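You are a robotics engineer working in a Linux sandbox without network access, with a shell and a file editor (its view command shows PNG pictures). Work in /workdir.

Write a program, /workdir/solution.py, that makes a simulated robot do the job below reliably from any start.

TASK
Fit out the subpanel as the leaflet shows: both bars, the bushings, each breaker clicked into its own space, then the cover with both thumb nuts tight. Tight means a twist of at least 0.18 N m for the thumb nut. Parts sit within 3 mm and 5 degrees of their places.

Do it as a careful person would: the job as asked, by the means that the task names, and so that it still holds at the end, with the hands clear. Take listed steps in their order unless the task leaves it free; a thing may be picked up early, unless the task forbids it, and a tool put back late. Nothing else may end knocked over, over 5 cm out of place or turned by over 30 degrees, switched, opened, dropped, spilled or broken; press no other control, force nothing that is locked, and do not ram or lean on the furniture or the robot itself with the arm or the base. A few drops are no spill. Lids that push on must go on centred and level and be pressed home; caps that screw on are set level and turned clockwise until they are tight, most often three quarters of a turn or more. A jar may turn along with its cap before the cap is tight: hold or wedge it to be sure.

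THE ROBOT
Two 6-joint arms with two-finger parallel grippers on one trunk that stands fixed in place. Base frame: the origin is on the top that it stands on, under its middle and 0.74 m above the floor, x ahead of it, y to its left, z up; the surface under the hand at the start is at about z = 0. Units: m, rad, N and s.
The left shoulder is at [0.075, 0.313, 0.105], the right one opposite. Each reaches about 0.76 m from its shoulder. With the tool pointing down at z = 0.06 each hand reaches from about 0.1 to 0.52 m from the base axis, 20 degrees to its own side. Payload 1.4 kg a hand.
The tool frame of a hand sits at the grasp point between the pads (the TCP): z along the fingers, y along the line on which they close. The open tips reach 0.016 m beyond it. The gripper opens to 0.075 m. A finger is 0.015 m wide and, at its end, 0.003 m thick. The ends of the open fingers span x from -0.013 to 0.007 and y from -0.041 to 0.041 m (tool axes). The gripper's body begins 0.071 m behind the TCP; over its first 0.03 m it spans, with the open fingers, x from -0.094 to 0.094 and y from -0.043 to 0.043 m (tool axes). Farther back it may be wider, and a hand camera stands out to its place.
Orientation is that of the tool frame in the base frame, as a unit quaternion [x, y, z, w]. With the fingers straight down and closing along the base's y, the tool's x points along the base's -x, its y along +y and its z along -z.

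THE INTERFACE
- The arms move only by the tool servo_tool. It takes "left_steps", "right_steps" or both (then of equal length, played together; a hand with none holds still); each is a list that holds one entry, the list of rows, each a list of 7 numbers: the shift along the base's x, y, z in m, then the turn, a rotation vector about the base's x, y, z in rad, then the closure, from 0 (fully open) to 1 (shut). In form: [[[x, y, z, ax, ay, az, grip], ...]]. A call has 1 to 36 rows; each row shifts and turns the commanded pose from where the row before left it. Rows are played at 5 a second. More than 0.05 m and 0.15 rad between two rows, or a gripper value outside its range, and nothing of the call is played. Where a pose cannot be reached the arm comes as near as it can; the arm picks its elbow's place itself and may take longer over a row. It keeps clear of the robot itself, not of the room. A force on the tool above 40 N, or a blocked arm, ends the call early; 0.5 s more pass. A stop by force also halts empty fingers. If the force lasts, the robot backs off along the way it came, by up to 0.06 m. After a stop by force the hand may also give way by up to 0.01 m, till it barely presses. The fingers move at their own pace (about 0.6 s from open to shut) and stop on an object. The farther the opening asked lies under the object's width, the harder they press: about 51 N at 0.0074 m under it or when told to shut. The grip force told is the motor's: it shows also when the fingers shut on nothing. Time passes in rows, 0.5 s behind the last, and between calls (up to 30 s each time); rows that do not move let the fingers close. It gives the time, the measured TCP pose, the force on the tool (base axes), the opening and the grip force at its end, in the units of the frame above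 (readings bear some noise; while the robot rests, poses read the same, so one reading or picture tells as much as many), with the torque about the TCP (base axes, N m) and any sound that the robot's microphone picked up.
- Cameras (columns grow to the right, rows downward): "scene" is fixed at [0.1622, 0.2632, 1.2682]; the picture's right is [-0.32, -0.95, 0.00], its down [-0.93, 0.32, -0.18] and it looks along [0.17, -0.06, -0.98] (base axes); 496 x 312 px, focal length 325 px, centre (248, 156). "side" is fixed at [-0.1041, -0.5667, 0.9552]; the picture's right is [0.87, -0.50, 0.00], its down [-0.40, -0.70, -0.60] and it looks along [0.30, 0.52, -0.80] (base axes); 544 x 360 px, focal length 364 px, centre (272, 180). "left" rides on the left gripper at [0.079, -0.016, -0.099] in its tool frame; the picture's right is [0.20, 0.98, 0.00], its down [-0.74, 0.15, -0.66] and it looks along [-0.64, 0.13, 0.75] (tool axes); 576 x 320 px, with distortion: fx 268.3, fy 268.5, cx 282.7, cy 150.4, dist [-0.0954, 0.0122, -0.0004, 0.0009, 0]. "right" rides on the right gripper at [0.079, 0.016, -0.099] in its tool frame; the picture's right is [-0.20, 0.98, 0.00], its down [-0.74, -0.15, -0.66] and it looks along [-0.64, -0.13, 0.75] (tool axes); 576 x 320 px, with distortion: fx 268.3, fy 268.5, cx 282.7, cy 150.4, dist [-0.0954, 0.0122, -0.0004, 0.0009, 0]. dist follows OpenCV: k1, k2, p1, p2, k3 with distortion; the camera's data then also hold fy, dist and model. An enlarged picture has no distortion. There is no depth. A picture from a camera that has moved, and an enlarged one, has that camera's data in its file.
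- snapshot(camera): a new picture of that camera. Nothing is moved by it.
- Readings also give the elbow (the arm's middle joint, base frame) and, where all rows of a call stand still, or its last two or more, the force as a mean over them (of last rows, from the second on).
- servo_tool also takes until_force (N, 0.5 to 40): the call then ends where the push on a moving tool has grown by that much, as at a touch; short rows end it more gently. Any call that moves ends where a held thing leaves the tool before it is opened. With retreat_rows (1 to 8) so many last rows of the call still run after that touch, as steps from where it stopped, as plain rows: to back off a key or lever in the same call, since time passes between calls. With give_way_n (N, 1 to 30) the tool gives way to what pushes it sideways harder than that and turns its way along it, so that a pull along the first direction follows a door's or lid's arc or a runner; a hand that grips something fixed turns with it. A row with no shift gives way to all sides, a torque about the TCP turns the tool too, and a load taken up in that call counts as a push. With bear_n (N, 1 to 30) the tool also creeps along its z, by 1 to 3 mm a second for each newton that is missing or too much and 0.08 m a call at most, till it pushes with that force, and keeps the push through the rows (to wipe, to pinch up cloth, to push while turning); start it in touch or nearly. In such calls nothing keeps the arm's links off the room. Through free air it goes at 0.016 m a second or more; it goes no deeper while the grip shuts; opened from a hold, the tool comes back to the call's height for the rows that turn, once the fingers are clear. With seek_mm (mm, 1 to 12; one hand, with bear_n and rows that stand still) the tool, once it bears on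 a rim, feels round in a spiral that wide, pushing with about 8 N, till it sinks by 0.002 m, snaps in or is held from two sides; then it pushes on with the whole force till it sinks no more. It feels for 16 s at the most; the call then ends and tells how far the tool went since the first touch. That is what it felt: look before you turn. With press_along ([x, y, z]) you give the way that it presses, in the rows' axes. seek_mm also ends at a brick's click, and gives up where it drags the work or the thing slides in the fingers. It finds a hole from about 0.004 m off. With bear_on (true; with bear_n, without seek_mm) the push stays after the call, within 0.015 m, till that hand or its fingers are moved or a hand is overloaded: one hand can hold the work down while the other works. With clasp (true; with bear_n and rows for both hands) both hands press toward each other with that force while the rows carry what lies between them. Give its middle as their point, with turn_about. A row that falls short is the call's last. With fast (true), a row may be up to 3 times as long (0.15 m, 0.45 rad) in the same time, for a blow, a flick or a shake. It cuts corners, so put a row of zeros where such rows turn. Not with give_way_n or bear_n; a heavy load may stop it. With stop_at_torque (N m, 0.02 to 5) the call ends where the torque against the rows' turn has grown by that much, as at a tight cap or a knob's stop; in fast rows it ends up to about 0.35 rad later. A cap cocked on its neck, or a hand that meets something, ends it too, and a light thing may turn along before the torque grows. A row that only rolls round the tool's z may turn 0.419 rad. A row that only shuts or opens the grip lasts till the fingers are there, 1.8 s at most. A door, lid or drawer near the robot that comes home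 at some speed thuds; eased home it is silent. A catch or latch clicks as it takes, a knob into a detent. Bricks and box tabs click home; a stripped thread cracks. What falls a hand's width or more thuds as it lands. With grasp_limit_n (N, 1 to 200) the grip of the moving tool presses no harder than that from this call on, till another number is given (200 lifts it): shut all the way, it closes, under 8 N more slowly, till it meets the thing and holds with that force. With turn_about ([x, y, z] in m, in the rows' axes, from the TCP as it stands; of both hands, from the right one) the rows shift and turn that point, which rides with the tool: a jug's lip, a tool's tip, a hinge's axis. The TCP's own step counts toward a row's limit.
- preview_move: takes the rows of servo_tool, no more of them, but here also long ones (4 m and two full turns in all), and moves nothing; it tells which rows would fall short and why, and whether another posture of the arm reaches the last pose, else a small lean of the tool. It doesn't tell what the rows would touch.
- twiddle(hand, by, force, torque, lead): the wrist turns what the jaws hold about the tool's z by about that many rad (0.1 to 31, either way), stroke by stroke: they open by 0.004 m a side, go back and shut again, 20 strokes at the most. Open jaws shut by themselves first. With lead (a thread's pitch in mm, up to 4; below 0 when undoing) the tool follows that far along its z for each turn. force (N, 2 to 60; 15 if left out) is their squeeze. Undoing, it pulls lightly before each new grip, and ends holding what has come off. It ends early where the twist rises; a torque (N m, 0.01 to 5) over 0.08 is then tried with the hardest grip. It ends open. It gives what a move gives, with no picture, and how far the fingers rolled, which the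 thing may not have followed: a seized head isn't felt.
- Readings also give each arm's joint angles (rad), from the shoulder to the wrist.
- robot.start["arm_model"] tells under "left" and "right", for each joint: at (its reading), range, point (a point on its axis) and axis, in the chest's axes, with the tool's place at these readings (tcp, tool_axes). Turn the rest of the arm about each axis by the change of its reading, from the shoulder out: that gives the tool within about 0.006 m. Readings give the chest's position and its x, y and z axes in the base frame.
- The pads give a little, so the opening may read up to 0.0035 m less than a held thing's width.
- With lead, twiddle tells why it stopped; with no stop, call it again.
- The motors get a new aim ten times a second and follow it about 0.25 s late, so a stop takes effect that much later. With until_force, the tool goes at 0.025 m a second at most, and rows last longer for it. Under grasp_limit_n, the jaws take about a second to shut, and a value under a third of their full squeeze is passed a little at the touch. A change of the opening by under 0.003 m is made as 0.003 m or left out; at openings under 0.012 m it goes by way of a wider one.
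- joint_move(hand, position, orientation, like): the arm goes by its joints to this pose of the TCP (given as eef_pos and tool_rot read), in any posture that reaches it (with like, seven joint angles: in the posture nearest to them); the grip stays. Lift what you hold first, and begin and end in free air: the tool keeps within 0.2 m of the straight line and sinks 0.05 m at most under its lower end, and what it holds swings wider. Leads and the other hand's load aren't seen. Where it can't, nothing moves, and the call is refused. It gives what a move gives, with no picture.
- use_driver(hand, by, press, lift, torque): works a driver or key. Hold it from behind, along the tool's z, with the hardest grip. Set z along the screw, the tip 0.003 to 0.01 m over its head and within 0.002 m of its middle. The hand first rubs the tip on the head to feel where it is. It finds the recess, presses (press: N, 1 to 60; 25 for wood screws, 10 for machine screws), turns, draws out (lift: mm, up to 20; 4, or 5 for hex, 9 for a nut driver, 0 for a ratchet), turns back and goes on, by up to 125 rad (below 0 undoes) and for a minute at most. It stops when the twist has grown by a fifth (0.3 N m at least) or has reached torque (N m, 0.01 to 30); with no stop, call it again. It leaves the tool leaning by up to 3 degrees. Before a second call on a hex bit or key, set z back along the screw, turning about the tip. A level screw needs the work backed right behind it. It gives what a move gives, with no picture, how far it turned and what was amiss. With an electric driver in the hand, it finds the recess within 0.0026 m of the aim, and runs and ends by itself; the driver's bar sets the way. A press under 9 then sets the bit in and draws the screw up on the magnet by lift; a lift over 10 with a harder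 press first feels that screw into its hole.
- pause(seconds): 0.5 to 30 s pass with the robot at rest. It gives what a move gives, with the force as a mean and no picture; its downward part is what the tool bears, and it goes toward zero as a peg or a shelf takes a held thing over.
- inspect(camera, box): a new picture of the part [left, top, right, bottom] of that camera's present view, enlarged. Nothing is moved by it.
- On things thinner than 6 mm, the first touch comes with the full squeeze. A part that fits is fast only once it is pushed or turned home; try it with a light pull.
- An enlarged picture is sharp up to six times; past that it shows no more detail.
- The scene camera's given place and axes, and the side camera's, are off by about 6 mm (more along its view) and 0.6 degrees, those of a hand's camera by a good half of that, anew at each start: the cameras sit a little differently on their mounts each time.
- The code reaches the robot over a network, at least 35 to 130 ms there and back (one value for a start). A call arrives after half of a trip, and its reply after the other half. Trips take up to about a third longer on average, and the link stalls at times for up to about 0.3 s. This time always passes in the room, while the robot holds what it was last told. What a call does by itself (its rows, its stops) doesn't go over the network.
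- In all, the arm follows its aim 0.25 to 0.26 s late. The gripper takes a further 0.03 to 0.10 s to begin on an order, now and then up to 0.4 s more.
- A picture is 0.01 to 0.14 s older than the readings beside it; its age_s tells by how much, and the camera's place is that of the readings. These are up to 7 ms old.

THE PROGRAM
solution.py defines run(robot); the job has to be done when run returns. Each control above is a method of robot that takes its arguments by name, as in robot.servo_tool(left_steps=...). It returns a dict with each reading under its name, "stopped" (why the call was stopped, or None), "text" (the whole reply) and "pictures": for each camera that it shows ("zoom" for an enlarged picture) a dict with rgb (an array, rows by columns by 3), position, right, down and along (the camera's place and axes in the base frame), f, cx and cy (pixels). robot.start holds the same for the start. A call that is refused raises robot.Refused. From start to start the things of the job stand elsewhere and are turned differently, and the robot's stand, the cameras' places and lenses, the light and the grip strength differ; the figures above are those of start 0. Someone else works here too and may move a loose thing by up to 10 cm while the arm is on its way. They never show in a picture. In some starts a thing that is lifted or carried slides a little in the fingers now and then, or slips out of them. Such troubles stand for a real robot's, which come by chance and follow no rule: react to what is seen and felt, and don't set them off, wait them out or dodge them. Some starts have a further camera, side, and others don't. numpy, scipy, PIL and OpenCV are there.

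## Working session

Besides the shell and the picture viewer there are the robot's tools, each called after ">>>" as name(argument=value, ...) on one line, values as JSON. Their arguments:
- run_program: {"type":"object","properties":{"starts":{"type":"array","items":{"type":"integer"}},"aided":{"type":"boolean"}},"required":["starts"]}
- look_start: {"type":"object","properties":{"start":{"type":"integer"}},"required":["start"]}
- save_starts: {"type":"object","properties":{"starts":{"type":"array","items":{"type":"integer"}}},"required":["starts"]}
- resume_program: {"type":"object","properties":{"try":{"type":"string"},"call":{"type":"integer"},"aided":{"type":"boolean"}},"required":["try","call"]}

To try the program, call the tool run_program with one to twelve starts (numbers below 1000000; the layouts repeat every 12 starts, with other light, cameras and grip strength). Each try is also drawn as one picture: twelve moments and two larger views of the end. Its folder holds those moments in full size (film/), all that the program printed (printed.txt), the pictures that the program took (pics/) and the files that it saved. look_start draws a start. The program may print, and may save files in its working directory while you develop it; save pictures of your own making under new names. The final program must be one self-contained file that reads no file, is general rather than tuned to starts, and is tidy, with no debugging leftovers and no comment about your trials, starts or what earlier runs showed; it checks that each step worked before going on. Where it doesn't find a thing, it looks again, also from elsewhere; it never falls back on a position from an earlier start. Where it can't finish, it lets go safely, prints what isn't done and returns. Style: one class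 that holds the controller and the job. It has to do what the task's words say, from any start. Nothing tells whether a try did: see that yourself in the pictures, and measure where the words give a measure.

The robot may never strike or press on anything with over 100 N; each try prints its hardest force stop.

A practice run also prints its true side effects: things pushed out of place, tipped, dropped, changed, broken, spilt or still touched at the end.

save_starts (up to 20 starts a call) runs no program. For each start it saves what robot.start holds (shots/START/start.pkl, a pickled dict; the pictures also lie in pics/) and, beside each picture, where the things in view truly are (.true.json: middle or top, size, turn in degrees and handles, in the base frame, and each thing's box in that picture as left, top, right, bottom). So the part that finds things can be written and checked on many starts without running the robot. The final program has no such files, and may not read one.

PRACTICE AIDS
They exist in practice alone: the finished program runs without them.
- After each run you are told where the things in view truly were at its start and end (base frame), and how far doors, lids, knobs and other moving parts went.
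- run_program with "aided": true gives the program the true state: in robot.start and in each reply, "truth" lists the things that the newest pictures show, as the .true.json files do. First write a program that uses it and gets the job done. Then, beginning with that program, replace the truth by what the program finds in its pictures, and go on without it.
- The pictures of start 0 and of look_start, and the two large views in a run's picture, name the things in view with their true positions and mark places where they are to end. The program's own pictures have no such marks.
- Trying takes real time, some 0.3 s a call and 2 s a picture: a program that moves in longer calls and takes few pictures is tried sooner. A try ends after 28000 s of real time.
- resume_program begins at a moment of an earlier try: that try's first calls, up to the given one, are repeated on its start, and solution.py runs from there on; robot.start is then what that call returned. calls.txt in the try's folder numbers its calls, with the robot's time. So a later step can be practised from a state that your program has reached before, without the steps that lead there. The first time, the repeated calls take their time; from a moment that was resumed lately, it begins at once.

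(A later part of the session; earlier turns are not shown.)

View /workdir/v/a.png

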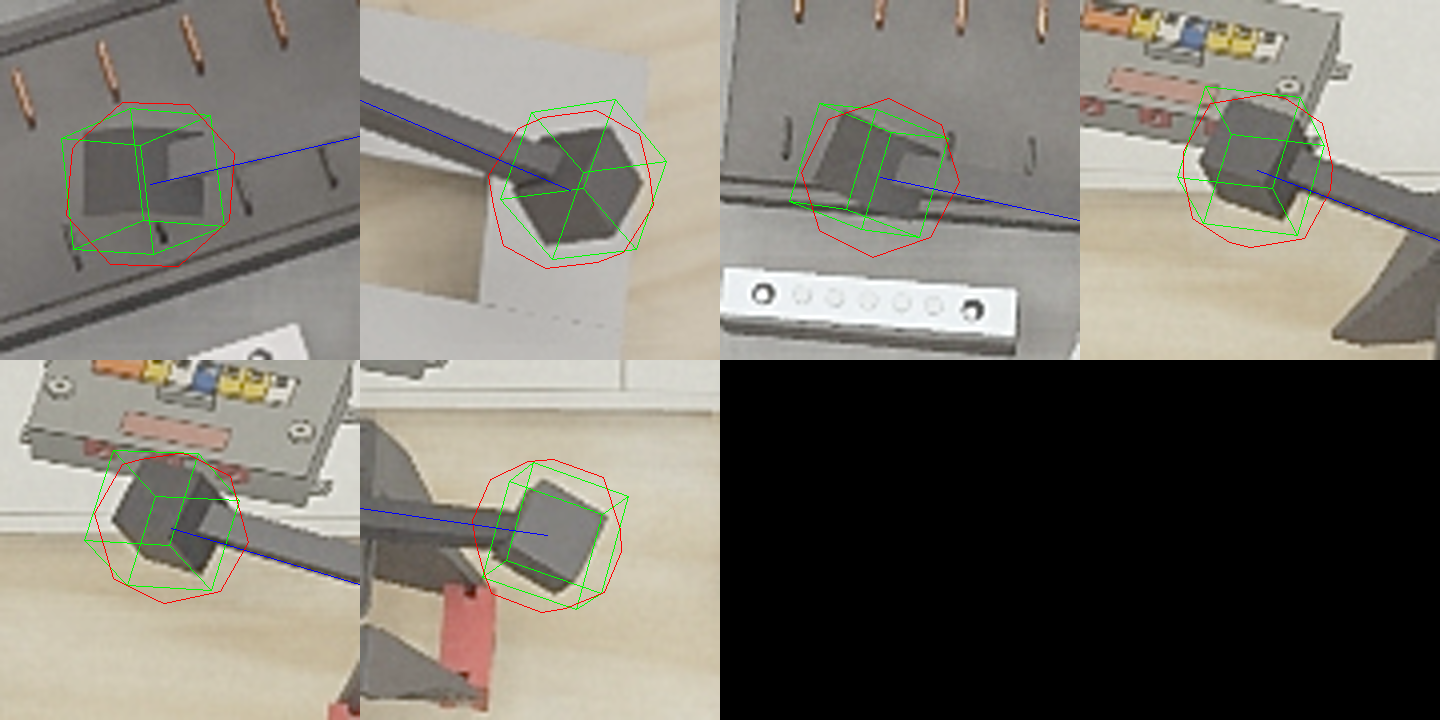

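```bash
cd /workdir; cat src/e_body.py src/f_sense.py
```

```text
# ---------------------------------------------------------------- the robot's body

def tube(a, b, radius):
    """Points whose hull is a capsule."""
    ball = np.array([(x, y, z) for x in (-1, 0, 1) for y in (-1, 0, 1) for z in (-1, 0, 1) if x or y or z], float)
    ball *= radius / norm(ball, axis=1)[:, None]
    return np.vstack([a + ball, b + ball])


# One finger, level by level: z, x from, x to, thickness (mm).
FINGER = [(16, -7, 5, 3), (8, -13, 7, 5), (0, -20, 7, 8), (-22, -42, 8, 15), (-37, -62, 9, 23), (-50, -94, 10, 30),
          (-64, -94, 10, 30)]
PALM = [block(-94, 10, -48, 48, -88, -62), block(-94, -10, -34, 34, -140, -88)]


def finger(side, gap, first=0, last=None):
    """Corners (m, tool frame) of some levels of a finger."""
    return np.array([(x, side * (gap / MM / 2 + y), z) for z, x0, x1, thick in FINGER[first:last]
                     for x in (x0, x1) for y in (0, thick)]) * MM


def lens_side(hand):
    return 1 if hand == "right" else -1


def hand_bodies(hand, gap):
    camera = np.array([0.084, 0.016 * lens_side(hand), -0.107])
    return ([finger(s, gap, i, i + 2) for s in (-1, 1) for i in range(len(FINGER) - 1)] + PALM
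            + [tube(camera, camera, 0.024), tube(camera, np.array([-0.01, 0, -0.12]), 0.012)])


def arm_bodies(base, q, hand, gap):
    """Convex bodies of an arm, as points in the base frame."""
    frames = links(base, q)
    at = [T[:3, 3] for T in frames]
    crook = apply(frames[2], np.array([-0.055, 0, 0.045]))
    return ([tube(at[0], at[0] + 0.1 * UP, 0.045), tube(at[1], at[2], 0.045), tube(at[2], crook, 0.052),
             tube(crook, at[3], 0.045), tube(at[3], at[4], 0.052), tube(at[4], apply(frames[5], 0.05 * UP), 0.045)]
            + [apply(frames[6], body) for body in hand_bodies(hand, gap)])


def along_edges(solid, spacing):
    """Points on the edges of a prism."""
    k = len(solid) // 2
    pairs = [(a + i, a + (i + 1) % k) for a in (0, k) for i in range(k)] + [(i, k + i) for i in range(k)]
    points = np.vstack([np.linspace(solid[a], solid[b], int(norm(solid[a] - solid[b]) / spacing) + 2) for a, b in pairs])
    return np.unique(points.round(5), axis=0)


def finger_points(gap, spacing):
    rails = [finger(side, gap).reshape(-1, 4, 3) for side in (-1, 1)]
    rails = [r[:, k] for r in rails for k in range(4)] + [r[2:, 1::2].mean(1) for r in rails]
    return np.vstack([np.linspace(a, b, int(norm(a - b) / spacing) + 1, endpoint=False)
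                      for rail in rails for a, b in zip(rail, rail[1:])])


def hand_outline(hand):
    """Points (tool frame) on the shut hand, how each moves as the hand opens, and the room (m) that each needs."""
    camera = np.array([0.084, 0.016 * lens_side(hand), -0.107])
    balls = [(camera, 0.022), (camera * [0.6, 0.6, 1], 0.012), (np.array([-0.044, 0, -0.125]), 0.034)]
    fingers = finger_points(1e-6, 0.011)
    points = np.vstack([fingers, along_edges(PALM[0], 0.016)] + [tube(c, c, r)[:26:2] for c, r in balls])
    opens = np.sign(points) * [0, 0.5, 0] * (np.arange(len(points)) < len(fingers))[:, None]
    return points, opens, 0.0005 + 0.04 * norm(points - [0, 0, 0.014], axis=1)


OUTLINES = {hand: hand_outline(hand) for hand in HANDS}


def hand_points(hand, gaps):
    points, opens, needs = OUTLINES[hand]
    return points + np.asarray(gaps)[..., None, None] * opens, needs


def capsules(frames):
    """An arm from its foot to its hand, as ends and radii."""
    at, sideways = [T[..., :3, 3] for T in frames], 0.015 * frames[0][..., :3, 1]
    crook = at[2] + frames[2][..., :3, :3] @ [-0.055, 0, 0.045]
    return [(at[0], at[0] + 0.05 * UP, 0.045), (at[1] - sideways, at[1] + sideways, 0.05), (at[1], at[2], 0.032),
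            (at[2], crook, 0.05), (crook, at[3], 0.042), (at[3], at[4], 0.045),
            (at[4], at[5] + 0.05 * frames[5][..., :3, 2], 0.042)]


def from_capsules(points, bodies):
    """Distances of points (..., n, 3) from the nearest of some capsules."""
    out = np.inf
    for a, b, radius in bodies:
        a, b = a[..., None, :], b[..., None, :]
        t = (((points - a) * (b - a)).sum(-1) / ((b - a) ** 2).sum(-1)).clip(0, 1)
        out = np.minimum(out, norm(points - a - t[..., None] * (b - a), axis=-1) - radius)
    return out


def from_solids(solids, hulls, points, most):
    """Distances of points (n, 3) from the nearest of some convex solids, up to a most for each."""
    out = np.zeros(len(points)) + most
    for solid, hull in zip(solids, hulls):
        i = np.flatnonzero(points[:, 2] < solid[:, 2].max() + out)
        away = norm(np.maximum(np.maximum(solid.min(0) - points[i], points[i] - solid.max(0)), 0), axis=1)
        i, away = i[away < out[i]], away[away < out[i]]
        out[i] = np.minimum(out[i], np.maximum(away, (points[i] @ hull[:, :3].T + hull[:, 3]).max(1)))
    return out


def clearance(obstacles, points, needs, most):
    """For sets of points (sets, n, 3), the least room that is left to shapes at their places."""
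    flat, need = points.reshape(-1, 3), np.tile(needs, len(points))
    out = np.full(len(flat), most)
    for s, T, extra in obstacles:
        corners, reach = apply(T, s.corners), out + need + extra
        low, high = corners.min(0), corners.max(0)
        i = np.flatnonzero(flat[:, 2] < high[2] + reach)
        i = i[(np.maximum(low[:2] - flat[i, :2], flat[i, :2] - high[:2]) < reach[i, None]).all(1)]
        if len(i):
            out[i] = from_solids(s.solids, s.hulls, apply(inv(T), flat[i]), reach[i]) - need[i] - extra
    return out.reshape(points.shape[:2]).min(1)


FOOT = shape([(block(-38, 38, -102, 102, 0, 8), "dark")], step=50, patch=50)
POLE = [(np.array([-0.02, 0, 0]), np.array([-0.02, 0, 0.03]), 0.064), (np.array([-0.02, 0, 0]), np.array([-0.2, 0, 0.6]), 0.04)]
TRUNK = [tube(*capsule) for capsule in POLE]

# The robot's own idea of its body, which it never lets overlap: frame (0: the arm's plate), ends and radius (mm).
GUARDED = [(0, (0, -82, 20), (0, 82, 20), 52), (1, (8, 0, 110), (20, 0, 104), 55), (2, (10, 0, 17), (-13, 0, 256), 44),
           (3, (0, -34, 10), (-20, 34, 20), 60)]
GUARDED_POLE = [(0, (22, 0, 18), (0, 0, 74), 44), (0, (35, 0, 0), (-177, 0, 600), 26)]
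GUARDED_ARM = [(4, (20, 0, 9), (-56, 0, 76), 34), (3, (-30, 0, 100), (0, 0, 252), 28)]


def guarded_hand(hand):
    fingers = [bar for s in (-1, 1) for bar in ((7, (1, s * 37.5, 14), (2, s * 59.5, -62), -3),
                                                (7, (-6, s * 37.5, 2), (-87, s * 56.5, -61), 0),
                                                (7, (-80, s * 46, -65), (-6, s * 46, -65), 10))]
    return fingers + [(7, (83, 18 * lens_side(hand), -112), (-44, 0, -112), 8), (7, (-44, 0, -90), (-44, 0, -177), 21)]


def placed(bars, frames):
    """Capsules in the base frame."""
    return [(*np.moveaxis(apply(frames[i], np.array([a, b]) * MM), -2, 0), radius * MM) for i, a, b, radius in bars]


def from_guard(hand, frames, theirs):
    """How far an arm stays from where the robot would hold it back, by its frames and the other arm's as they read."""
    bars = placed(guarded_hand(hand) + GUARDED_ARM, frames)
    points = np.stack([a + t * (b - a) for a, b, _ in bars for t in np.linspace(0, 1, 4)], 1)
    radii, n = np.repeat([radius for *_, radius in bars], 4), -4 * len(GUARDED_ARM)
    return np.minimum((from_capsules(points[:, :n], placed(GUARDED[:3], frames)) - radii[:n]).min(1),
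                      (from_capsules(points, placed(GUARDED, theirs) + placed(GUARDED_POLE, [np.eye(4)])) - radii).min(1))


# ---------------------------------------------------------------- ways to hold things

OPEN, SPARE = 0.075, 10 * MM


def grasps_of(s, axis, width, aim, depth, limits, rolls, towards=2, cost=0.0, steepest=-1):
    """Grasps (tool poses in a thing's frame) that close along one of its axes, rolled about that axis.

    Unrolled, the fingers come down the axis named by towards. Their tips lie some depth beyond the aim and
    within the limits (mm). Grasps rolled no more than steepest also serve to fit the thing into its place.
    """
    closing, found = np.eye(3)[axis], []
    tip, opened = np.array([(-7, 0, 16), (5, 0, 16)]) * MM, finger_points(width * MM + SPARE, 2 * MM)
    for roll in rolls:
        for y in (closing, -closing):
            z = rot(closing * rad(roll)) @ -np.eye(3)[towards]
            G = pose(np.zeros(3), np.c_[np.cross(y, z), y, z])
            G = shifted(G, np.array(aim) * MM - apply(G, np.array([-2.5, 0, 16 - depth]) * MM))
            low, high = np.array(limits[0]) * MM - apply(G, tip).min(0), np.array(limits[1]) * MM - apply(G, tip).max(0)
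            G = shifted(G, np.where(low > high, (low + high) / 2, np.clip(0, low, high)))
            for lift in np.arange(0, 4, 0.5):
                if from_solids(s.solids, s.hulls, apply(mm(z=lift) @ G, opened), 0.01).min() > 3.2 * MM:
                    found.append(NS(G=mm(z=lift) @ G, width=width * MM, opening=width * MM + SPARE, axis=axis, odd=False,
                                    cost=cost + 0.08 * lift, fitting=(roll / 50) ** 2 if abs(roll) <= steepest else np.inf))
                    break
    return found


def ways_to_hold(k):
    s, upright, around = k.shape, range(-60, 61, 10), range(-180, 180, 20)
    half = s.corners[:, 1].max() / MM
    if k.family == "breaker":
        sides = [roll for roll in range(-180, 180, 15) if abs(abs(roll) - 90) <= 45]
        return (grasps_of(s, 0, 40, (0, 0, 55), 6, [(0, 3.5 - half, 49.5), (0, half - 3.5, 70)], range(-120, 121, 6), steepest=18)
                + grasps_of(s, 1, 2 * half, (0, 0, 36), 4, [(-34, 0, 3), (34, 0, 44)], range(-120, 121, 20), cost=0.1)
                + [g for x in (-29, 29) for g in grasps_of(s, 2, 46, (x, 0, 23), 6, [(-36, 3.5 - half, 23), (36, half - 3.5, 23)],
                                                          sides, towards=0, cost=0.5)])
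    if k.family == "bar":
        return (grasps_of(s, 1, 14, (0, 0, 7.5), 5, [(-40, 0, 3), (40, 0, 12)], [*upright, 180], steepest=30)
                + grasps_of(s, 2, 15, (0, 0, 7.5), 4, [(-40, -4, 7.5), (40, 4, 7.5)], around, towards=1, cost=0.3))
    if k.family == "bushing":
        return (grasps_of(s, 1, 16, (0, 0, 13), 7, [(-13, 0, 4), (13, 0, 22)], sorted({*upright, *around}), steepest=40)
                + grasps_of(s, 0, 32, (0, 0, 20), 4, [(0, -5, 14), (0, 5, 23)], range(-180, 180, 5), cost=0.3, steepest=50))
    if k.family == "nut":
        one = grasps_of(s, 1, 25.4, (0, 0, 8), 4, [(-9, 0, 4), (9, 0, 11)], [*upright, 180], steepest=0)
        for g in one:
            g.G[:2, 3] *= np.isinf(g.fitting)
        return [NS(**{**vars(g), "G": rz(yaw) @ g.G}) for yaw in range(0, 180, 30) for g in one]
    return grasps_of(s, 0, 8, (-14, 0, 13), 8, [(-14, -25, 5.5), (-14, 25, 20)], upright, steepest=30)


def grips_of(k):
    """The blocks of a thing that fingers can close on: axis, and least and greatest x, y and z (mm)."""
    half = k.shape.corners[:, 1].max() / MM
    return {"breaker": [(0, (-20, -half, 46), (20, half, 60)), (1, (-37, -half, 0), (37, half, 46)),
                        (2, (20, -half, 0), (37, half, 46)), (2, (-37, -half, 0), (-20, half, 46)),
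                        (2, (-20, -half, 0), (2, half, 60))],
            "bar": [(axis, (-45, -7, 0), (45, 7, 15)) for axis in (1, 2)],
            "bushing": [(axis, (-16, -8, 0), (16, 8, 26)) for axis in range(3)],
            "nut": [(1, (-6, -12.7, 3), (6, 12.7, 15)), (2, (-9, -9, 0), (9, 9, 15))],
            "cover": [(0, (-18, -30, 2), (-10, 30, 22))]}[k.family]


def odd_grasps(k, place, reachable):
    """Grasps that are tilted or skewed to a thing's faces, for one that lies awkwardly."""
    rng, found, count = np.random.default_rng(0), [], 12000
    pad = np.array([(x, 0, z) for z in np.arange(15, -12, -2) for x in np.arange(4, -7 - 0.75 * (16 - z), -2)]) * MM
    for axis, low, high in grips_of(k):
        low, high, normal = np.array(low) * MM, np.array(high) * MM, place[:3, axis]
        if abs(normal[2]) > 0.5:
            continue
        width, thin = high[axis] - low[axis], high[axis] - low[axis] < 0.017
        lean, azimuth = rad(60) * np.sqrt(rng.random(count)), rng.uniform(0, 2 * np.pi, count)
        z = np.c_[np.sin(lean) * np.cos(azimuth), np.sin(lean) * np.sin(azimuth), -np.cos(lean)]
        spin = turn(2, rng.uniform(0, 2 * np.pi, count) * (k.family == "nut" and axis == 1))
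        skew = rng.normal(0, rad(25 if thin else 8), count)
        y = (turn(2, skew) @ place @ spin)[:, :3, axis] * rng.choice([-1, 1], (count, 1))
        y = np.cross(z, np.cross(UP, y))
        y /= norm(y, axis=1)[:, None]
        G = np.tile(np.eye(4), (count, 1, 1))
        G[:, :3, :3] = np.swapaxes((place @ spin)[:, :3, :3], 1, 2) @ np.stack([np.cross(y, z), y, z], -1)
        aim = np.where(np.arange(3) == axis, (low + high) / 2, rng.uniform(low, high, (count, 3)))
        G[:, :3, 3] = aim - G[:, :3, :3] @ [-0.001, 0, 0.016]
        tilt, square = np.abs(np.arcsin(y[:, 2])), np.abs(G[:, axis, 1])
        opening = np.minimum(width / square + 0.02 * np.abs(np.tan(skew)) + 0.015 * np.tan(tilt) + SPARE - 2 * MM, OPEN)
        i = np.flatnonzero((tilt < rad(28)) & (square > 0.68) & (apply(place, aim)[:, 2] < 0.04))
        i = i[reachable(place @ spin[i] @ G[i])][:1200]
        areas = []
        for side in (-1, 1):
            points = apply(G[i], pad) + side * G[i, None, :3, 1] * (width / 2 / square[i])[:, None, None]
            areas.append(4 * np.delete((points > low) & (points < high), axis, -1).all(-1).sum(1))
        i, area = i[np.min(areas, 0) > 50], np.min(areas, 0)[np.min(areas, 0) > 50]
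        fingers = finger_points(1e-6, 3 * MM)
        fingers = fingers[fingers[:, 2] > -0.04]
        fingers = apply(spin[i] @ G[i], fingers + np.sign(fingers) * [0, 0.5, 0] * opening[i, None, None])
        free = (clearance([(k.shape, np.eye(4), 0)], fingers, np.zeros(fingers.shape[1]), 0.01) > 2.2 * MM) \
            & (apply(place, fingers)[..., 2].min(1) > 2 * MM)
        cost = 1 + (tilt[i] / rad(20)) ** 2 + (skew[i] / rad(35 if thin else 15)) ** 2 + 60 / area \
            + 10 * norm(aim[i] - k.shape.centre, axis=1)
        found += [NS(G=spin[j] @ G[j], width=width, opening=opening[j], axis=axis, odd=True, cost=c, fitting=np.inf)
                  for j, c in zip(i[free], cost[free])]
    return found


for each in KINDS.values():
    each.grasps = ways_to_hold(each) if each.name not in ("box", "leaflet", "carton") else []
    skin = np.vstack([each.shape.edge, each.shape.spot])
    each.skin = np.vstack([each.shape.corners[::1 + len(each.shape.corners) // 50], skin[::1 + len(skin) // 110]])


# ---------------------------------------------------------------- the controller and the job

BREAKERS = ["orange", "yellow", "white", "blue", "yellow", "yellow", "white"]
STOCK = {"box": 1, "leaflet": 1, "cover": 1, "carton": 1, **{c + " breaker": BREAKERS.count(c) for c in BREAKERS},
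         "bushing": 3, "ground bar": 1, "neutral bar": 1, "nut": 2}
SEARCHES = [["box"], ["cover"], ["carton"], [name for name in STOCK if "breaker" in name],
            ["bushing"], ["ground bar"], ["neutral bar"], ["nut"]]
BYSTANDERS = {"leaflet": 15 * MM, "carton": 8 * MM}
HOVER, CELL = 0.045, 0.004
TABLE_CORNER, TABLE_CELLS = np.array([-0.15, -1.05]), (240, 525)


class Fitter:
    """Holds what is known of the arms, the cameras and the things in one Kalman filter, and does the job.

    A step that goes wrong raises RuntimeError; the job then looks round and tries it anew.
    """

    def __init__(self, robot):
        start = robot.start
        self.robot, self.things, self.box, self.banned, self.hints = robot, [], None, [], []
        self.busy = self.snapped = False
        self.x, self.P = np.zeros(0), np.zeros((0, 0))
        self.slats, self.to_slats = np.zeros(TABLE_CELLS, np.uint8), np.ones(TABLE_CELLS)
        self.arms = [NS(name=hand, plate=pose(np.add(start["chest position"], start["arm_model"][hand]["point"][0]) * [1, 1, 0]),
                        slot=self.allot(ARM_GUESS, ARM_DOUBT), q=None, held=None, opening=OPEN, astray=False) for hand in HANDS]
        for a in self.arms:
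            self.anchor(a)
        self.scene = NS(name="scene", slot=self.allot(np.zeros(6), spread(5, 5, 10, 0.6, 0.6, 0.6)))
        self.read(start)
        for source in [self.scene, *self.arms]:
            v = view(start["pictures"][source.name])
            source.size, source.f, source.c = np.array(v.blind.shape[::-1]), v.f, v.c
            source.lens = v.T if source is self.scene else inv(source.read) @ v.T

    # ------------------------------------------------------------ what is known

    def allot(self, mean, doubt):
        slot = slice(len(self.x), len(self.x) + len(mean))
        self.x, self.P = np.r_[self.x, mean], np.pad(self.P, (0, len(mean)))
        self.P[slot, slot] = doubt
        return slot

    def fade(self, slot, keep, doubt):
        """Keep only a share of what is known of some numbers, and add doubt."""
        self.x[slot] *= keep
        self.P[slot] *= keep
        self.P[:, slot] *= keep
        self.P[slot, slot] += doubt

    def learn(self, H, off, doubt):
        """Take in a measurement that is off by so much from what was expected, give or take a covariance."""
        gain = self.P @ H.T @ inv(doubt)
        self.x += gain @ off
        self.P -= gain @ H @ self.P
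        self.P = (self.P + self.P.T) / 2
        for t in self.things:
            t.T = about(apply(t.T, t.kind.shape.centre), self.x[t.slot]) @ t.T
            self.x[t.slot] = 0
        for a in self.arms:
            a.base = a.plate @ twist(self.x[a.slot][BASE])

    def anchor(self, a):
        """Take in that the readings are right to some millimetres over the table in front of an arm."""
        for ahead in (0.19, 0.39):
            read, H = a.plate @ pose([ahead, 0, 0.03]) @ DOWN, np.zeros((3, len(self.x)))
            q = inverse(a.plate, read)[0]
            H[:, a.slot] = rates(lambda learnt: true_tool(a.plate, q, learnt)[:3, 3], self.x[a.slot])
            self.learn(H, (read - true_tool(a.plate, q, self.x[a.slot]))[:3, 3], H @ self.P @ H.T + (4 * MM) ** 2 * np.eye(3))

    def read(self, reply):
        self.reply = reply
        self.snapped |= "snap" in reply.get("text", "").partition("heard:")[2].split("\n")[0]
        for a in self.arms:
            self.note_pose(a, pose(reply[a.name + "_eef_pos"], Rotation.from_quat(reply[a.name + "_tool_rot"]).as_matrix()))
            a.gap, a.force = reply[a.name + "_finger_gap"], np.array(reply[a.name + "_wrist_force"])

    def note_pose(self, a, read):
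        q = inverse(a.plate, read)[0]
        keep = 1 if a.q is None else np.exp(-norm(q - a.q) / 0.8)
        self.fade(slice(a.slot.start + LOCAL.start, a.slot.start + LOCAL.stop), keep, (1 - keep ** 2) * LOCAL_SPREAD)
        a.read, a.q = read, q

    def posture(self, a):
        """The angles at which the joints truly stand."""
        return a.q + bend(a.plate, a.q, self.x[a.slot])

    def tool(self, a):
        return true_tool(a.plate, a.q, self.x[a.slot])

    def eye(self, source, learnt=None):
        learnt = self.x[source.slot] if learnt is None else learnt
        if source is self.scene:
            return source.lens @ twist(learnt)
        return true_tool(source.plate, source.q, learnt) @ source.lens @ twist(learnt[MOUNT])

    def frame(self, parent):
        """A thing's pose is kept in the frame of what bears it: the table (None), the box or an arm."""
        return np.eye(4) if parent is None else self.box.T if parent is self.box else self.tool(parent)

    def place_of(self, thing):
        return self.frame(thing.parent) @ thing.T

    def hand_over(self, thing, parent, place, doubt):
        """Note that something else bears a thing now; the doubt is in that one's axes."""
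        thing.parent, thing.T = parent, inv(self.frame(parent)) @ place
        self.fade(thing.slot, 0, doubt)
        for a in self.arms:
            a.held = thing if parent is a else None if a.held is thing else a.held
            self.x[a.slot][LOAD] = MASS.get(a.held.kind.family, 0.02) if a.held else 0

    def loosen(self, thing, doubt):
        """Allow for a held thing having shifted and turned about the fingers' pads."""
        L = lever(apply(thing.T, thing.kind.shape.centre) - [0, 0, 0.01])
        self.fade(thing.slot, 1, L @ doubt @ L.T)

    def loose(self):
        return [t for t in self.things if t.parent is None and t is not self.box]

    # ------------------------------------------------------------ looking

    def shot(self, source, box):
        return self.robot.inspect(camera=source.name, box=[float(b) for b in box])["pictures"]["zoom"]

    def picture(self, source, around=None):
        """A picture with the robot masked out. A hand's camera can zoom in round some points."""
        if source is self.scene:
            tiles = [[self.shot(source, np.r_[source.size * (i, j), source.size * (i + 1, j + 1)] / 3)
                      for i in range(3)] for j in range(3)]
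            v = view({**tiles[0][0], "rgb": np.vstack([np.hstack([tile["rgb"] for tile in row]) for row in tiles])})
        else:
            low, size = np.zeros(2), source.size
            if around is not None:
                uv = pixels(NS(T=self.eye(source), f=source.f, c=source.c), around).clip(0, size)
                finest = source.f / norm(around.mean(0) - self.eye(source)[:3, 3]) / 3300
                size = size * ((np.ptp(uv, axis=0) + 24) / size).max().clip(min(finest, 1), 1)
                low = ((uv.min(0) + uv.max(0) - size) / 2).clip(0, source.size - size)
            v = view(self.shot(source, np.r_[low, low + size]))
            self.note_pose(source, v.T @ inv(source.lens))
        v.source, v.T = source, self.eye(source)
        v.rates = rates(lambda learnt: untwist(self.eye(source, learnt) @ inv(v.T)), self.x[source.slot])
        bodies = TRUNK + [apply(a.plate, FOOT.corners) for a in self.arms]
        for a in self.arms:
            parts = arm_bodies(a.base, self.posture(a), a.name, a.gap)
            bodies += parts[:3] if a is source else parts
        blot(v, bodies, 0 if source is not self.scene else 5 if self.busy else 16)
        if source is not self.scene:
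            blot(v, [apply(self.tool(source), body) for body in hand_bodies(source.name, source.gap)[:-2]], int(v.f / 90))
        return v

    def covering(self, v, thing):
        """The shapes and places of the things that may hide part of one in a picture."""
        def outline(t):
            uv = pixels(v, apply(self.place_of(t), t.kind.shape.corners))
            return uv.min(0), uv.max(0)
        low, high = outline(thing)
        return [(t.kind.shape, self.place_of(t)) for t in self.things if t is not thing and not t.lost
                and (outline(t)[0] < high).all() and (outline(t)[1] > low).all()]

    def sensitivity(self, v, thing):
        """How a thing's pose, as a picture shows it, depends on all that the filter holds."""
        centre, H = apply(self.place_of(thing), thing.kind.shape.centre), np.zeros((6, len(self.x)))
        H[:, v.source.slot] = -lever(centre) @ v.rates
        if thing.parent is v.source:
            H[:, v.source.slot][:, np.r_[:MOUNT.start, LOAD]] = 0
        elif thing.parent is not None and thing.parent is self.box:
            H[:, self.box.slot] = lever(centre - apply(self.box.T, self.box.kind.shape.centre))
        H[:, thing.slot] = np.kron(np.eye(2), self.frame(thing.parent)[:3, :3])
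        return H

    def observe(self, v, thing):
        """Find a thing near where it is expected and learn from it. True if it is there, None if it is out of sight."""
        k, place, H, others = thing.kind, self.place_of(thing), self.sensitivity(v, thing), self.covering(v, thing)
        doubt = H @ self.P @ H.T + spread(*[0.2] * 6)
        found = track(v, k, place, doubt, others)
        found.seen = None if found.count < 25 else found.match > 0.3
        if v.odds is not None and thing.parent is None and thing is not self.box:
            found.verdict = verdict = judge(v, k, found.T, others)
            found.seen = True if plausible(verdict, -0.4) else False if verdict.shown > 0.6 else None
            if found.seen and verdict.score < CERTAIN and verdict.shown > 0.6:
                found.seen = judge(v, k, polish(v, k, found.T, 12, 12).T, others).score < verdict.score + 0.25
        if found.seen and k.cap and thing.parent is not self.box:
            thing.votes = min(thing.votes + toggle_vote(v, k.shape, found.T, others), 1.2)
            if thing.votes < 0:
                thing.T, thing.votes = thing.T @ rz(180), 1 - thing.votes
                return self.observe(v, thing)
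        if found.seen:
            noise = inv(found.info + inv(spread(*[300] * 6)))
            off = (np.eye(6) + noise @ inv(4 * doubt)) @ apart(k.shape, found.T, place)
            noise = noise * (1 + found.count / 150) + spread(*[0.15] * 6)
            found.surprise = off @ np.linalg.solve(doubt + noise, off)
            self.learn(H, off, (doubt + noise) * max(1, found.surprise / 20))
            v.T = self.eye(v.source)
        return found

    def check(self, v, first=()):
        """Go over the things that a picture should show well. Those that it doesn't show count as lost."""
        read_colours(v)
        for thing in [self.box] * (self.box is not None) + list(first) + [t for t in self.loose() if t not in first]:
            centre = apply(thing.T, thing.kind.shape.centre)
            large = v.f * thing.kind.size / norm(centre - v.T[:3, 3]) > (12 if v.source is self.scene else 20)
            if large and thing.kind.name not in BYSTANDERS and apply(inv(v.T), centre)[2] > 0.03:
                seen = self.observe(v, thing).seen
                if seen is not None and thing is not self.box:
                    thing.lost = not seen

    def missing(self, name):
        return STOCK[name] - sum(t.kind.name == name and not t.lost for t in self.things)

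    def search(self, v):
        """Look in a checked picture for the things that are missing. Doubtful finds are kept as hints."""
        rest = NS(**{**vars(v), "blind": v.blind.copy(), "odds": v.odds.copy(), "strokes": {}})
        close, doubtful = v.source is not self.scene, []
        for found in find_leaflet(v) if self.missing("leaflet") and not close else ():
            self.adopt(v, found)
        for thing in self.things:
            if not thing.lost:
                blot(rest, [apply(self.place_of(thing), solid) for solid in thing.kind.shape.solids],
                     12 if thing.kind.name == "leaflet" else 2)
        for names in SEARCHES:
            kinds, rest.T = [KINDS[name] for name in names if self.missing(name)], v.T
            if kinds:
                certain, others = find(rest, kinds, sum(map(self.missing, names)), self.busy,
                                       CERTAIN_NEAR if close or kinds[0].size >= 0.1 else CERTAIN)
                doubtful += others
                for found in certain:
                    if self.missing(found.kind.name):
                        self.adopt(v, found)
        hints = self.hints + [NS(kind=f.kind, T=f.T, score=f.score + 0.2 * close, close=close, visited=close)
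                              for f in doubtful if self.missing(f.kind.name) and plausible(judge(rest, f.kind, f.T))]
        self.hints = []
        for hint in sorted(hints, key=lambda h: (not h.visited, -h.score)):
            if self.missing(hint.kind.name) and all(h.kind is not hint.kind or distance(h.T, hint.T)[0] > 0.04 for h in self.hints):
                self.hints.append(hint)
        if not close:
            self.map_slats(rest)

    def adopt(self, v, found):
        """Take note of a thing that was found on the table."""
        k = found.kind
        lost = sorted((t for t in self.things if t.lost and t.kind is k), key=lambda t: distance(t.T, found.T)[0])
        self.things = [t for t in self.things if t not in lost[:1]]
        if k.name == "cover":
            place, doubt = found.T, spread(15, 15, 6, 2.5, 2.5, 5)
        else:
            place, doubt = settled(k, found.T), spread(15, 15, 0.1, 0.1, 0.1, 8)
        thing = NS(slot=self.allot(np.zeros(6), doubt), kind=k, T=place, parent=None, lost=False, votes=0.0)
        self.things.append(thing)
        if k.name == "box":
            self.box = thing
        if v is not None and k.name not in BYSTANDERS:
            self.observe(v, thing)

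    def map_slats(self, v):
        """Note where the cover's wooden stand lies, or may lie hidden under it."""
        for cover in [t for t in self.loose() if t.kind.name == "cover" and not t.lost and not self.slats.any()]:
            cells = np.stack(np.meshgrid(*map(np.arange, TABLE_CELLS), indexing="ij"), -1) * CELL + TABLE_CORNER
            points = np.dstack([cells, np.full(TABLE_CELLS, 0.008)])
            local = np.abs(apply(inv(cover.T), points))
            brown = lookup(v.odds, COLOURS.index("brown"), pixels(v, points)) > 0.3
            brown = cv2.morphologyEx(brown.astype(np.uint8), cv2.MORPH_OPEN, np.ones((2, 2), np.uint8))
            self.slats = (brown & (norm(local, axis=2) < 0.35) | (local[..., :2] < (0.097, 0.147)).all(-1)).astype(np.uint8)
            self.to_slats = cv2.distanceTransform(1 - self.slats, cv2.DIST_L2, 5) * CELL
```

```bash
cd /workdir; cat src/g_move.py
```

```text
    # ------------------------------------------------------------ room to move

    def other(self, a):
        return self.arms[a is self.arms[0]]

    def obstacles(self, skip=None):
        return ([(t.kind.shape, self.place_of(t), BYSTANDERS.get(t.kind.name, 0)) for t in self.things
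                 if t is not skip and (t.parent is None or t.parent is self.box)]
                + [(FOOT, a.plate, 0) for a in self.arms])

    def over_slats(self, points):
        i, j = np.moveaxis(np.rint((points[..., :2] - TABLE_CORNER) / CELL).astype(int).clip(0, np.array(TABLE_CELLS) - 1), -1, 0)
        return np.hypot(self.to_slats[i, j], np.maximum(points[..., 2] - 0.012, 0))

    def leeway(self, a, postures, beside=None):
        """For postures of an arm, how far it stays from where the robot's guard against itself would hold it back."""
        b = self.other(a)
        read = [[arm.plate] + links(arm.plate, q - self.x[arm.slot][OFFSETS])
                for arm, q in ((a, postures), (b, self.posture(b) if beside is None else beside))]
        return from_guard(a.name, *read)

    def room(self, a, postures, gap, skip=None, beside=None, most=0.025):
        """For postures of an arm, the least room that is left round it, and the height of its lowest point.

        The thing named by skip is left out, whether it lies or is held; beside is the other arm's posture.
        """
        frames, b, leeway = links(a.base, postures), self.other(a), self.leeway(a, postures, beside)
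        local, needs = hand_points(a.name, gap)
        points, bodies, own = apply(frames[6], local), capsules(frames), np.maximum(0.4 * (leeway + 4 * MM), leeway - 8 * MM)
        if a.held and a.held is not skip:
            skin = apply(a.held.T, a.held.kind.skin)
            own = np.minimum(own, (from_capsules(apply(frames[6], skin), bodies[:3] + POLE) - 0.1 * norm(skin, axis=1)).min(1))
            points, needs = np.concatenate([points, apply(frames[6], skin)], 1), np.r_[needs, 0.02 * norm(skin, axis=1)]
        lowest = points[..., 2].min(1)
        balls = [(p + t * (q - p), radius + 0.008) for p, q, radius in bodies[3:] for t in (0.33, 0.67, 1)]
        points = np.concatenate([points, np.stack([p for p, _ in balls], 1)], 1)
        needs = np.r_[needs, [radius for _, radius in balls]]
        theirs = links(b.base, self.posture(b) if beside is None else beside)
        theirs = capsules(theirs)[2:] + [(theirs[5][:3, 3], theirs[6][:3, 3], 0.11)]
        around = np.minimum(from_capsules(points, theirs) - 0.005 - needs, 3 * (points[..., 2] - needs))
        if skip is None or skip.kind.name != "cover":
            around = np.minimum(around, self.over_slats(points) - needs)
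        return np.min([own, around.min(1), clearance(self.obstacles(skip), points, needs, most)], 0), lowest

    def nearest(self, a, T):
        """The posture that brings the tool to a place, leaning from the pose as far as the joints need it."""
        offsets, q = self.x[a.slot][OFFSETS], inverse(a.base, T)[0]
        low, high = JOINT_LOW + offsets + [0.05, 0.05, 0.45, 0.05, 0.05, 0.05], upper_limits(q[2]) + offsets - 0.05
        if (q > low).all() and (q < high).all():
            return q
        return least_squares(lambda q: untwist(inv(T) @ forward(a.base, q)) * np.repeat([60, 1], 3),
                             q.clip(low + 0.01, high - 0.01), bounds=(low, high), max_nfev=30).x

    def clear_way(self, a, corners, gap):
        """Postures along straight lines between some, if they keep clear of everything and, far from the ends, high."""
        way = np.vstack([corners[0]] + [np.linspace(p, q, int(np.abs(q - p).max() / 0.025) + 2)[1:] for p, q in zip(corners, corners[1:])])
        T = forward(a.base, way)
        gone = np.r_[0, np.cumsum(norm(np.diff(T[:, :3, 3], axis=0), axis=1) + 0.05 * norm(np.diff(way, axis=0), axis=1))]
        i = np.unique(np.r_[np.searchsorted(gone, np.arange(0, gone[-1], 0.012)), len(way) - 1])
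        room, lowest = self.room(a, way[i], gap)
        from_ends = np.array([gone[i], gone[-1] - gone[i]])
        need_room = np.minimum(room[[0, -1], None] - 0.002 - 0.3 * np.maximum(room[[0, -1], None], 0) + 0.12 * from_ends, 0.015).min(0)
        need_height = np.minimum(lowest[[0, -1], None] - 0.012 + 0.45 * from_ends, 0.078).min(0)
        return way if (room >= need_room).all() and (lowest >= need_height).all() else None

    def held_back(self, a, postures):
        """How many of some postures in a row are still ahead where the robot would hold the arm back, if it would."""
        if self.leeway(a, postures).min() < 0.02:
            text = self.robot.preview_move(**self.rows(a, [a.read] + [self.reading_for(a, q) for q in postures]))["text"]
            short = re.search(r"row (\d+): the arm would meet", text)
            return short and len(postures) + 1 - int(short[1])

    def route(self, a, goal, gap, onward=()):
        """A clear way to a posture, from which the arm can go onward: straight, lifted at the ends, or higher up."""
        ends, rng = (self.posture(a), goal), np.random.default_rng(0)
        if self.room(a, goal[None], gap)[0][0] < -2 * MM:
            raise RuntimeError(f"the {a.name} arm has no room where it is to go")
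        first, last = ([q] + [self.nearest(a, shifted(forward(a.base, q), dz * UP)) for dz in (0.025, 0.05, 0.08)] for q in ends)
        trials = [first[:i] + last[:j][::-1] for i, j in ((1, 1), (2, 2), (3, 3), (4, 4), (1, 3), (3, 1), (2, 4), (4, 2))]
        for share, i, j in [(share, i, j) for share in (0.4, 1) for i, j in ((3, 3), (1, 1), (4, 4), (1, 4), (4, 1))]:
            raised = [q + share * (np.r_[q[0], RAISED, 0, q[5]] - q) for q in (first[i - 1], last[j - 1])]
            trials.append(first[:i] + raised + last[:j][::-1])
        for _ in range(60):
            i, j = rng.integers(1, 5, 2)
            middle = (ends[0] + ends[1]) / 2
            raised = [np.r_[q[0], RAISED, 0, q[5]] + rng.normal(size=6) * [0.3, 0.3, 0.3, 0.3, 0.3, 0.5]
                      for q in (ends if rng.random() < 0.6 else [middle])]
            trials.append(first[:i] + [q.clip(JOINT_LOW + 0.17, JOINT_HIGH - 0.17) for q in raised] + last[:j][::-1])
        for corners in trials:
            way = self.clear_way(a, corners, gap)
            if way is not None:
                held_back = self.held_back(a, np.vstack([way[::1 + len(way) // 28], goal, *onward]))
                if held_back is None:
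                    return way
                if held_back <= len(onward) + 1:
                    break
        raise RuntimeError(f"the {a.name} arm finds no clear way")

    # ------------------------------------------------------------ moving

    @staticmethod
    def rows(a, poses):
        grip = float(np.clip(1 - a.opening / OPEN, 0, 1))
        return {a.name + "_steps": [[[*map(float, B[:3, 3] - A[:3, 3]), *map(float, rotvec(B @ inv(A))), grip]
                                     for A, B in zip(poses, poses[1:])]]}

    def play(self, a, poses, origin=None, **options):
        """Lead the tool through poses, as its readings go. Tells why it was stopped, if it was.

        The rows start from the last reading, which makes up for how far the tool had trailed, or from an origin.
        """
        poses = [a.read if origin is None else origin, *poses]
        for first in range(0, len(poses) - 1, 36):
            self.read(self.robot.servo_tool(**self.rows(a, poses[first:first + 37]), **options))
            if self.reply["stopped"]:
                break
        return self.reply["stopped"]

    def reading_for(self, a, q):
        """What the tool's pose reads when the joints truly stand at q."""
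        learnt = self.x[a.slot]
        return forward(a.plate, q - bend(a.plate, q - bend(a.plate, q, learnt), learnt))

    def travel(self, a, goal, opening=None, alone=False, onward=()):
        """Go to a posture by a clear way, after the other arm has made room."""
        b = self.other(a)
        if not alone and np.abs(self.posture(b) - self.parking(b)).max() > 0.15:
            self.travel(b, self.parking(b), alone=True)
        if opening is not None and opening < a.opening - 0.003:
            self.set_fingers(a, opening)
        way = self.route(a, goal, a.gap if opening is None else opening, onward)
        a.opening = a.opening if opening is None or a.gap < opening else opening
        T = forward(a.base, way)
        effort = np.r_[0, np.cumsum(np.max([norm(np.diff(T[:, :3, 3], axis=0), axis=1) / 0.042, norm(rotvec(T[1:] @ inv(T[:-1])), axis=1) / 0.13,
                                            np.abs(np.diff(way, axis=0)).max(1) / 0.16], 0) + 1e-9)]
        rows = int(effort[-1]) + 5
        pace = np.minimum(np.minimum(np.arange(rows), np.arange(rows)[::-1]) * 0.3 + 0.2, 1)
        at = np.cumsum(pace) / pace.sum() * effort[-1]
        poses = [self.reading_for(a, q) for q in np.array([np.interp(at, effort, column) for column in way.T]).T]
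        stopped = self.play(a, poses)
        if stopped or distance(a.read, poses[-1])[0] > 0.015:
            a.astray = not stopped
            raise RuntimeError(f"the {a.name} arm was held up on its way: {stopped}")
        if opening is not None and opening != a.opening:
            self.set_fingers(a, opening)

    @staticmethod
    def parking(a, swing=1.9):
        return np.r_[np.sign(a.plate[1, 3]) * swing, RAISED, 0, 0]

    def reading_at(self, a, T):
        return self.reading_for(a, inverse(a.base, T @ inv(twist(self.x[a.slot][LOCAL])))[0])

    def glide(self, a, T, speed=0.06, **options):
        """Move the tool straight to a true pose nearby. Tells why it was stopped, if it was."""
        goal = self.reading_at(a, T)
        shift, angle = distance(a.read, goal)
        rows = int(max(shift / (0.2 * speed), angle / (60 * speed))) + 1
        return self.play(a, [between(a.read, goal, (i + 1) / rows) for i in range(rows)], **options)

    def settle(self, a, T, within=0.6 * MM, tries=4, speed=0.06, **options):
        """Bring the tool to a true pose nearby, through free air, and make up for the joints' friction."""
        for _ in range(tries):
            shift, angle = distance(self.tool(a), T)
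            if shift < within and angle < 0.3 + 0.5 * within / MM:
                break
            stopped = self.glide(a, T, speed, **options)
            shift, angle = distance(self.tool(a), T)
            if stopped or shift > 0.009 or angle > 3:
                a.astray = not stopped
                raise RuntimeError(f"the {a.name} hand was held up: {stopped}")

    def aim_anew(self, a):
        """Bring an arm's command, which has run away from the arm, back to close by where it is."""
        shifts = np.array([(0, 0, 0.02), (0, 0, 0), *(grid(20, 20) + 0.015 * UP)])
        Q = np.array([self.nearest(a, shifted(self.tool(a), shift)) for shift in shifts])
        for q in Q[np.argsort(-self.room(a, Q, a.gap, most=0.01)[0], kind="stable")]:
            T = self.reading_for(a, q)
            with suppress(self.robot.Refused):
                self.read(self.robot.joint_move(hand=a.name, position=T[:3, 3].tolist(), like=list(self.reply[a.name + "_joint angles"]),
                                                orientation=Rotation.from_matrix(T[:3, :3]).as_quat().tolist()))
                a.astray = False
                return
        raise RuntimeError(f"the {a.name} arm is stuck")

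    def set_fingers(self, a, opening, **options):
        a.opening = opening
        self.play(a, [a.read], **options)

    # ------------------------------------------------------------ planning how a thing gets to its place

    def strain(self, a, thing, places, grasps, exact=True, slack=0.0, banned=()):
        """The cost of holding a thing at places by grasps; only the exact one heeds what is in the way.

        Banned are pairs of an arm and a tool pose that have failed.
        """
        tools = np.array(places)[:, None] @ np.array([g.G for g in grasps]).reshape(-1, 4, 4)
        q, margin = self.reach(a, tools)
        cost = np.where(margin > -0.02 * slack, 0.35 * np.exp(-np.maximum(margin, 0) / 0.15), np.inf)
        for T in [T for b, T in banned if b is a]:
            cost[(norm(tools[..., :3, 3] - T[:3, 3], axis=-1) < 0.012) & (norm(tools[..., :3, :3] - T[:3, :3], axis=(2, 3)) < 0.22)] = np.inf
        which = np.isfinite(cost)
        if exact and which.any():
            openings = np.broadcast_to([g.opening for g in grasps], cost.shape)[which]
            room = self.room(a, q[which], openings, thing, self.parking(self.other(a)), 0.012)[0]
            cost[which] += np.where(room > -MM * slack, 1.5 * np.exp(-np.maximum(room, 0) / 0.003), np.inf)
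        return cost

    def reach(self, a, tools):
        """Postures for tool poses, and what the joints have to spare (rad) there and a little higher up."""
        offsets = self.x[a.slot][OFFSETS]
        q, margin = inverse(a.base, tools, offsets)
        return q, np.minimum(margin - 0.055, inverse(a.base, shifted(tools, 0.02 * UP), offsets)[1] - 0.02)

    def first_grasps(self, thing, banned):
        """The grasps to plan with, and what it costs each arm to begin with each."""
        grasps, here = list(thing.kind.grasps), self.place_of(thing)
        if thing.parent is not None and thing.parent is not self.box:
            grasps.append(NS(**{**vars(thing.grasp), "G": inv(thing.T)}))
            return grasps, np.array([[np.inf] * (len(grasps) - 1) + [0 if a is thing.parent else np.inf] for a in self.arms])

        def costs(some):
            return np.array([self.strain(a, thing, [here], some, banned=banned)[0] for a in self.arms])

        begin = costs(grasps)
        if (begin + [g.cost for g in grasps]).min() > 1.5:
            odd = odd_grasps(thing.kind, here, lambda tools: np.any([self.reach(a, tools)[1] > 0 for a in self.arms], 0))
            cost = costs(odd)
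            best = np.argsort(cost.min(0) + [g.cost for g in odd])[:8]
            grasps, begin = grasps + [odd[i] for i in best], np.c_[begin, cost[:, best]]
        return grasps, begin

    def free_spots(self, thing):
        """Spots on the table where a thing could be put down, with the cost of each."""
        radius = norm((thing.kind.shape.corners - thing.kind.shape.centre)[:, :2], axis=1).max()
        spots = grid(600, 20) + [0, self.box.T[1, 3], 0.01]
        spots = spots[(spots[:, 0] > 0.05) & (spots[:, 0] < 0.53)]
        obstacles = self.obstacles(thing) + [(SLAB, self.place_of(t) * [[1], [1], [0], [1]] + np.diag([0, 0, 1, 0]), 0)
                                             for t in self.loose() if t is not thing and t.kind.name == "cover"]
        room = np.min([clearance(obstacles, spots[:, None], np.zeros(1), radius + 0.07), self.over_slats(spots),
                       from_capsules(spots, POLE), *[norm(spots - a.plate[:3, 3], axis=1) - 0.09 for a in self.arms]], 0) - radius
        picked = []
        for i in np.argsort(norm(spots - self.box.T[:3, 3], axis=1) / 10 - room):
            if room[i] > 0.015 and all(norm(spots[i] - spots[j]) > 0.045 for j in picked):
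                picked.append(i)
        return spots[picked] * [1, 1, 0], 0.8 * np.exp(-room[picked] / 0.02)

    def plan(self, thing, goals, banned=()):
        """The next carry on the cheapest way to one of the goals: arm, grasp, where to, and whether that is the goal.

        Arms and grasps change at spots on the table. What is in the way is only worked out for the spots on that way.
        """
        k, here = thing.kind, self.place_of(thing)
        grasps, begin = self.first_grasps(thing, banned)
        own = np.array([g.cost for g in grasps]) + 1
        at_goals = np.array([[self.fitting_strain(a, thing, goal, grasps, banned) for a in self.arms] for goal in goals])
        places, stay, at_places = [], np.zeros(0), np.zeros((0, *begin.shape))
        if np.isfinite(begin.min()) and (begin + own + at_goals.min(0)).min() > 2.4:
            spots, costs = self.free_spots(thing)
            costs += 0.6 * (norm(spots - here[:3, 3], axis=1) + norm(spots - self.box.T[:3, 3], axis=1))
            lying = max(k.rests, key=lambda rest: rest[2, :3] @ here[2, :3])
            for rest in [k.rests[0]] + [lying] * (lying is not k.rests[0]):
                more = [shifted(rz(yaw) @ rest, spot) for spot in spots for yaw in range(0, 360, 15)]
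                above = [i for i, g in enumerate(grasps) if (rest is lying if g.odd else self.above_table(rest @ g.G, g.opening))]
                table = np.full((len(more), *begin.shape), np.inf)
                for n, a in enumerate(self.arms) if more else ():
                    table[:, n, above] = self.strain(a, thing, more, [grasps[i] for i in above], False) + 0.1
                places, at_places, stay = places + more, np.concatenate([at_places, table]), np.r_[stay, np.repeat(costs, 24)]
        exact, regular = np.zeros(len(places), bool), np.where([g.odd for g in grasps], np.inf, own)
        while exact.sum() < 200:
            onward, from_place = at_goals.min(0), np.full(len(places), np.inf)
            for _ in range(3 if places else 0):
                from_place = stay + 0.025 * exact.sum() * ~exact + (at_places + regular + onward).min((1, 2))
                onward = np.minimum(onward, (at_places + from_place[:, None, None]).min(0))
            total, carries = begin + own + onward, []
            cost = total.min()
            if not np.isfinite(cost):
                break
            while len(carries) < 5 and (not carries or carries[-1][2] is not None):
                n, i = np.unravel_index(total.argmin(), total.shape)
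                p = None if at_goals[:, n, i].min() <= onward[n, i] else (at_places[:, n, i] + from_place).argmin()
                carries.append((n, i, p))
                total = total if p is None else at_places[p] + regular + onward
            unsure = [p for _, _, p in carries if p is not None and not exact[p]]
            if not unsure:
                n, i, p = carries[0]
                return NS(thing=thing, arm=self.arms[n], grasp=grasps[i], final=p is None, cost=cost,
                          place=goals[at_goals[:, n, i].argmin()] if p is None else places[p])
            for p in unsure:
                exact[p] = True
                for n, a in enumerate(self.arms):
                    chosen = np.flatnonzero(np.isfinite(at_places[p, n]))
                    at_places[p, n, chosen] = self.strain(a, thing, [places[p]], [grasps[i] for i in chosen], banned=banned)[0]
        return None

    @staticmethod
    def above_table(T, opening):
        points, needs = hand_points("left", opening)
        return (points @ T[2, :3] + T[2, 3] > needs).all()

    def fitting_strain(self, a, thing, goal, grasps, banned):
        """The cost of holding a thing in its place, or as near to it as the fingers can go."""
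        cost = np.array([g.fitting for g in grasps])
        which = np.flatnonzero(np.isfinite(cost))
        short = np.array([self.held_short(thing.kind, grasps[i]) for i in which])
        raised = [NS(G=shifted(grasps[i].G, height * UP), opening=grasps[i].opening) for i, height in zip(which, short)]
        cost[which] += self.strain(a, thing, [goal], raised, slack=float(thing is a.held), banned=banned)[0] + 40 * short
        return cost

    @staticmethod
    def held_short(k, grasp):
        """How far above its seat a thing has to be let go, so that the fingers stay off the box's rim."""
        if k.name != "bushing" or grasp.axis != 0:
            return 0.0
        tips = apply(grasp.G, finger_points(0.032, 2 * MM))
        return (RIM + 3 - NOTCH_SEAT) * MM - tips[np.abs(tips[:, 1]) < 0.008, 2].min()
```

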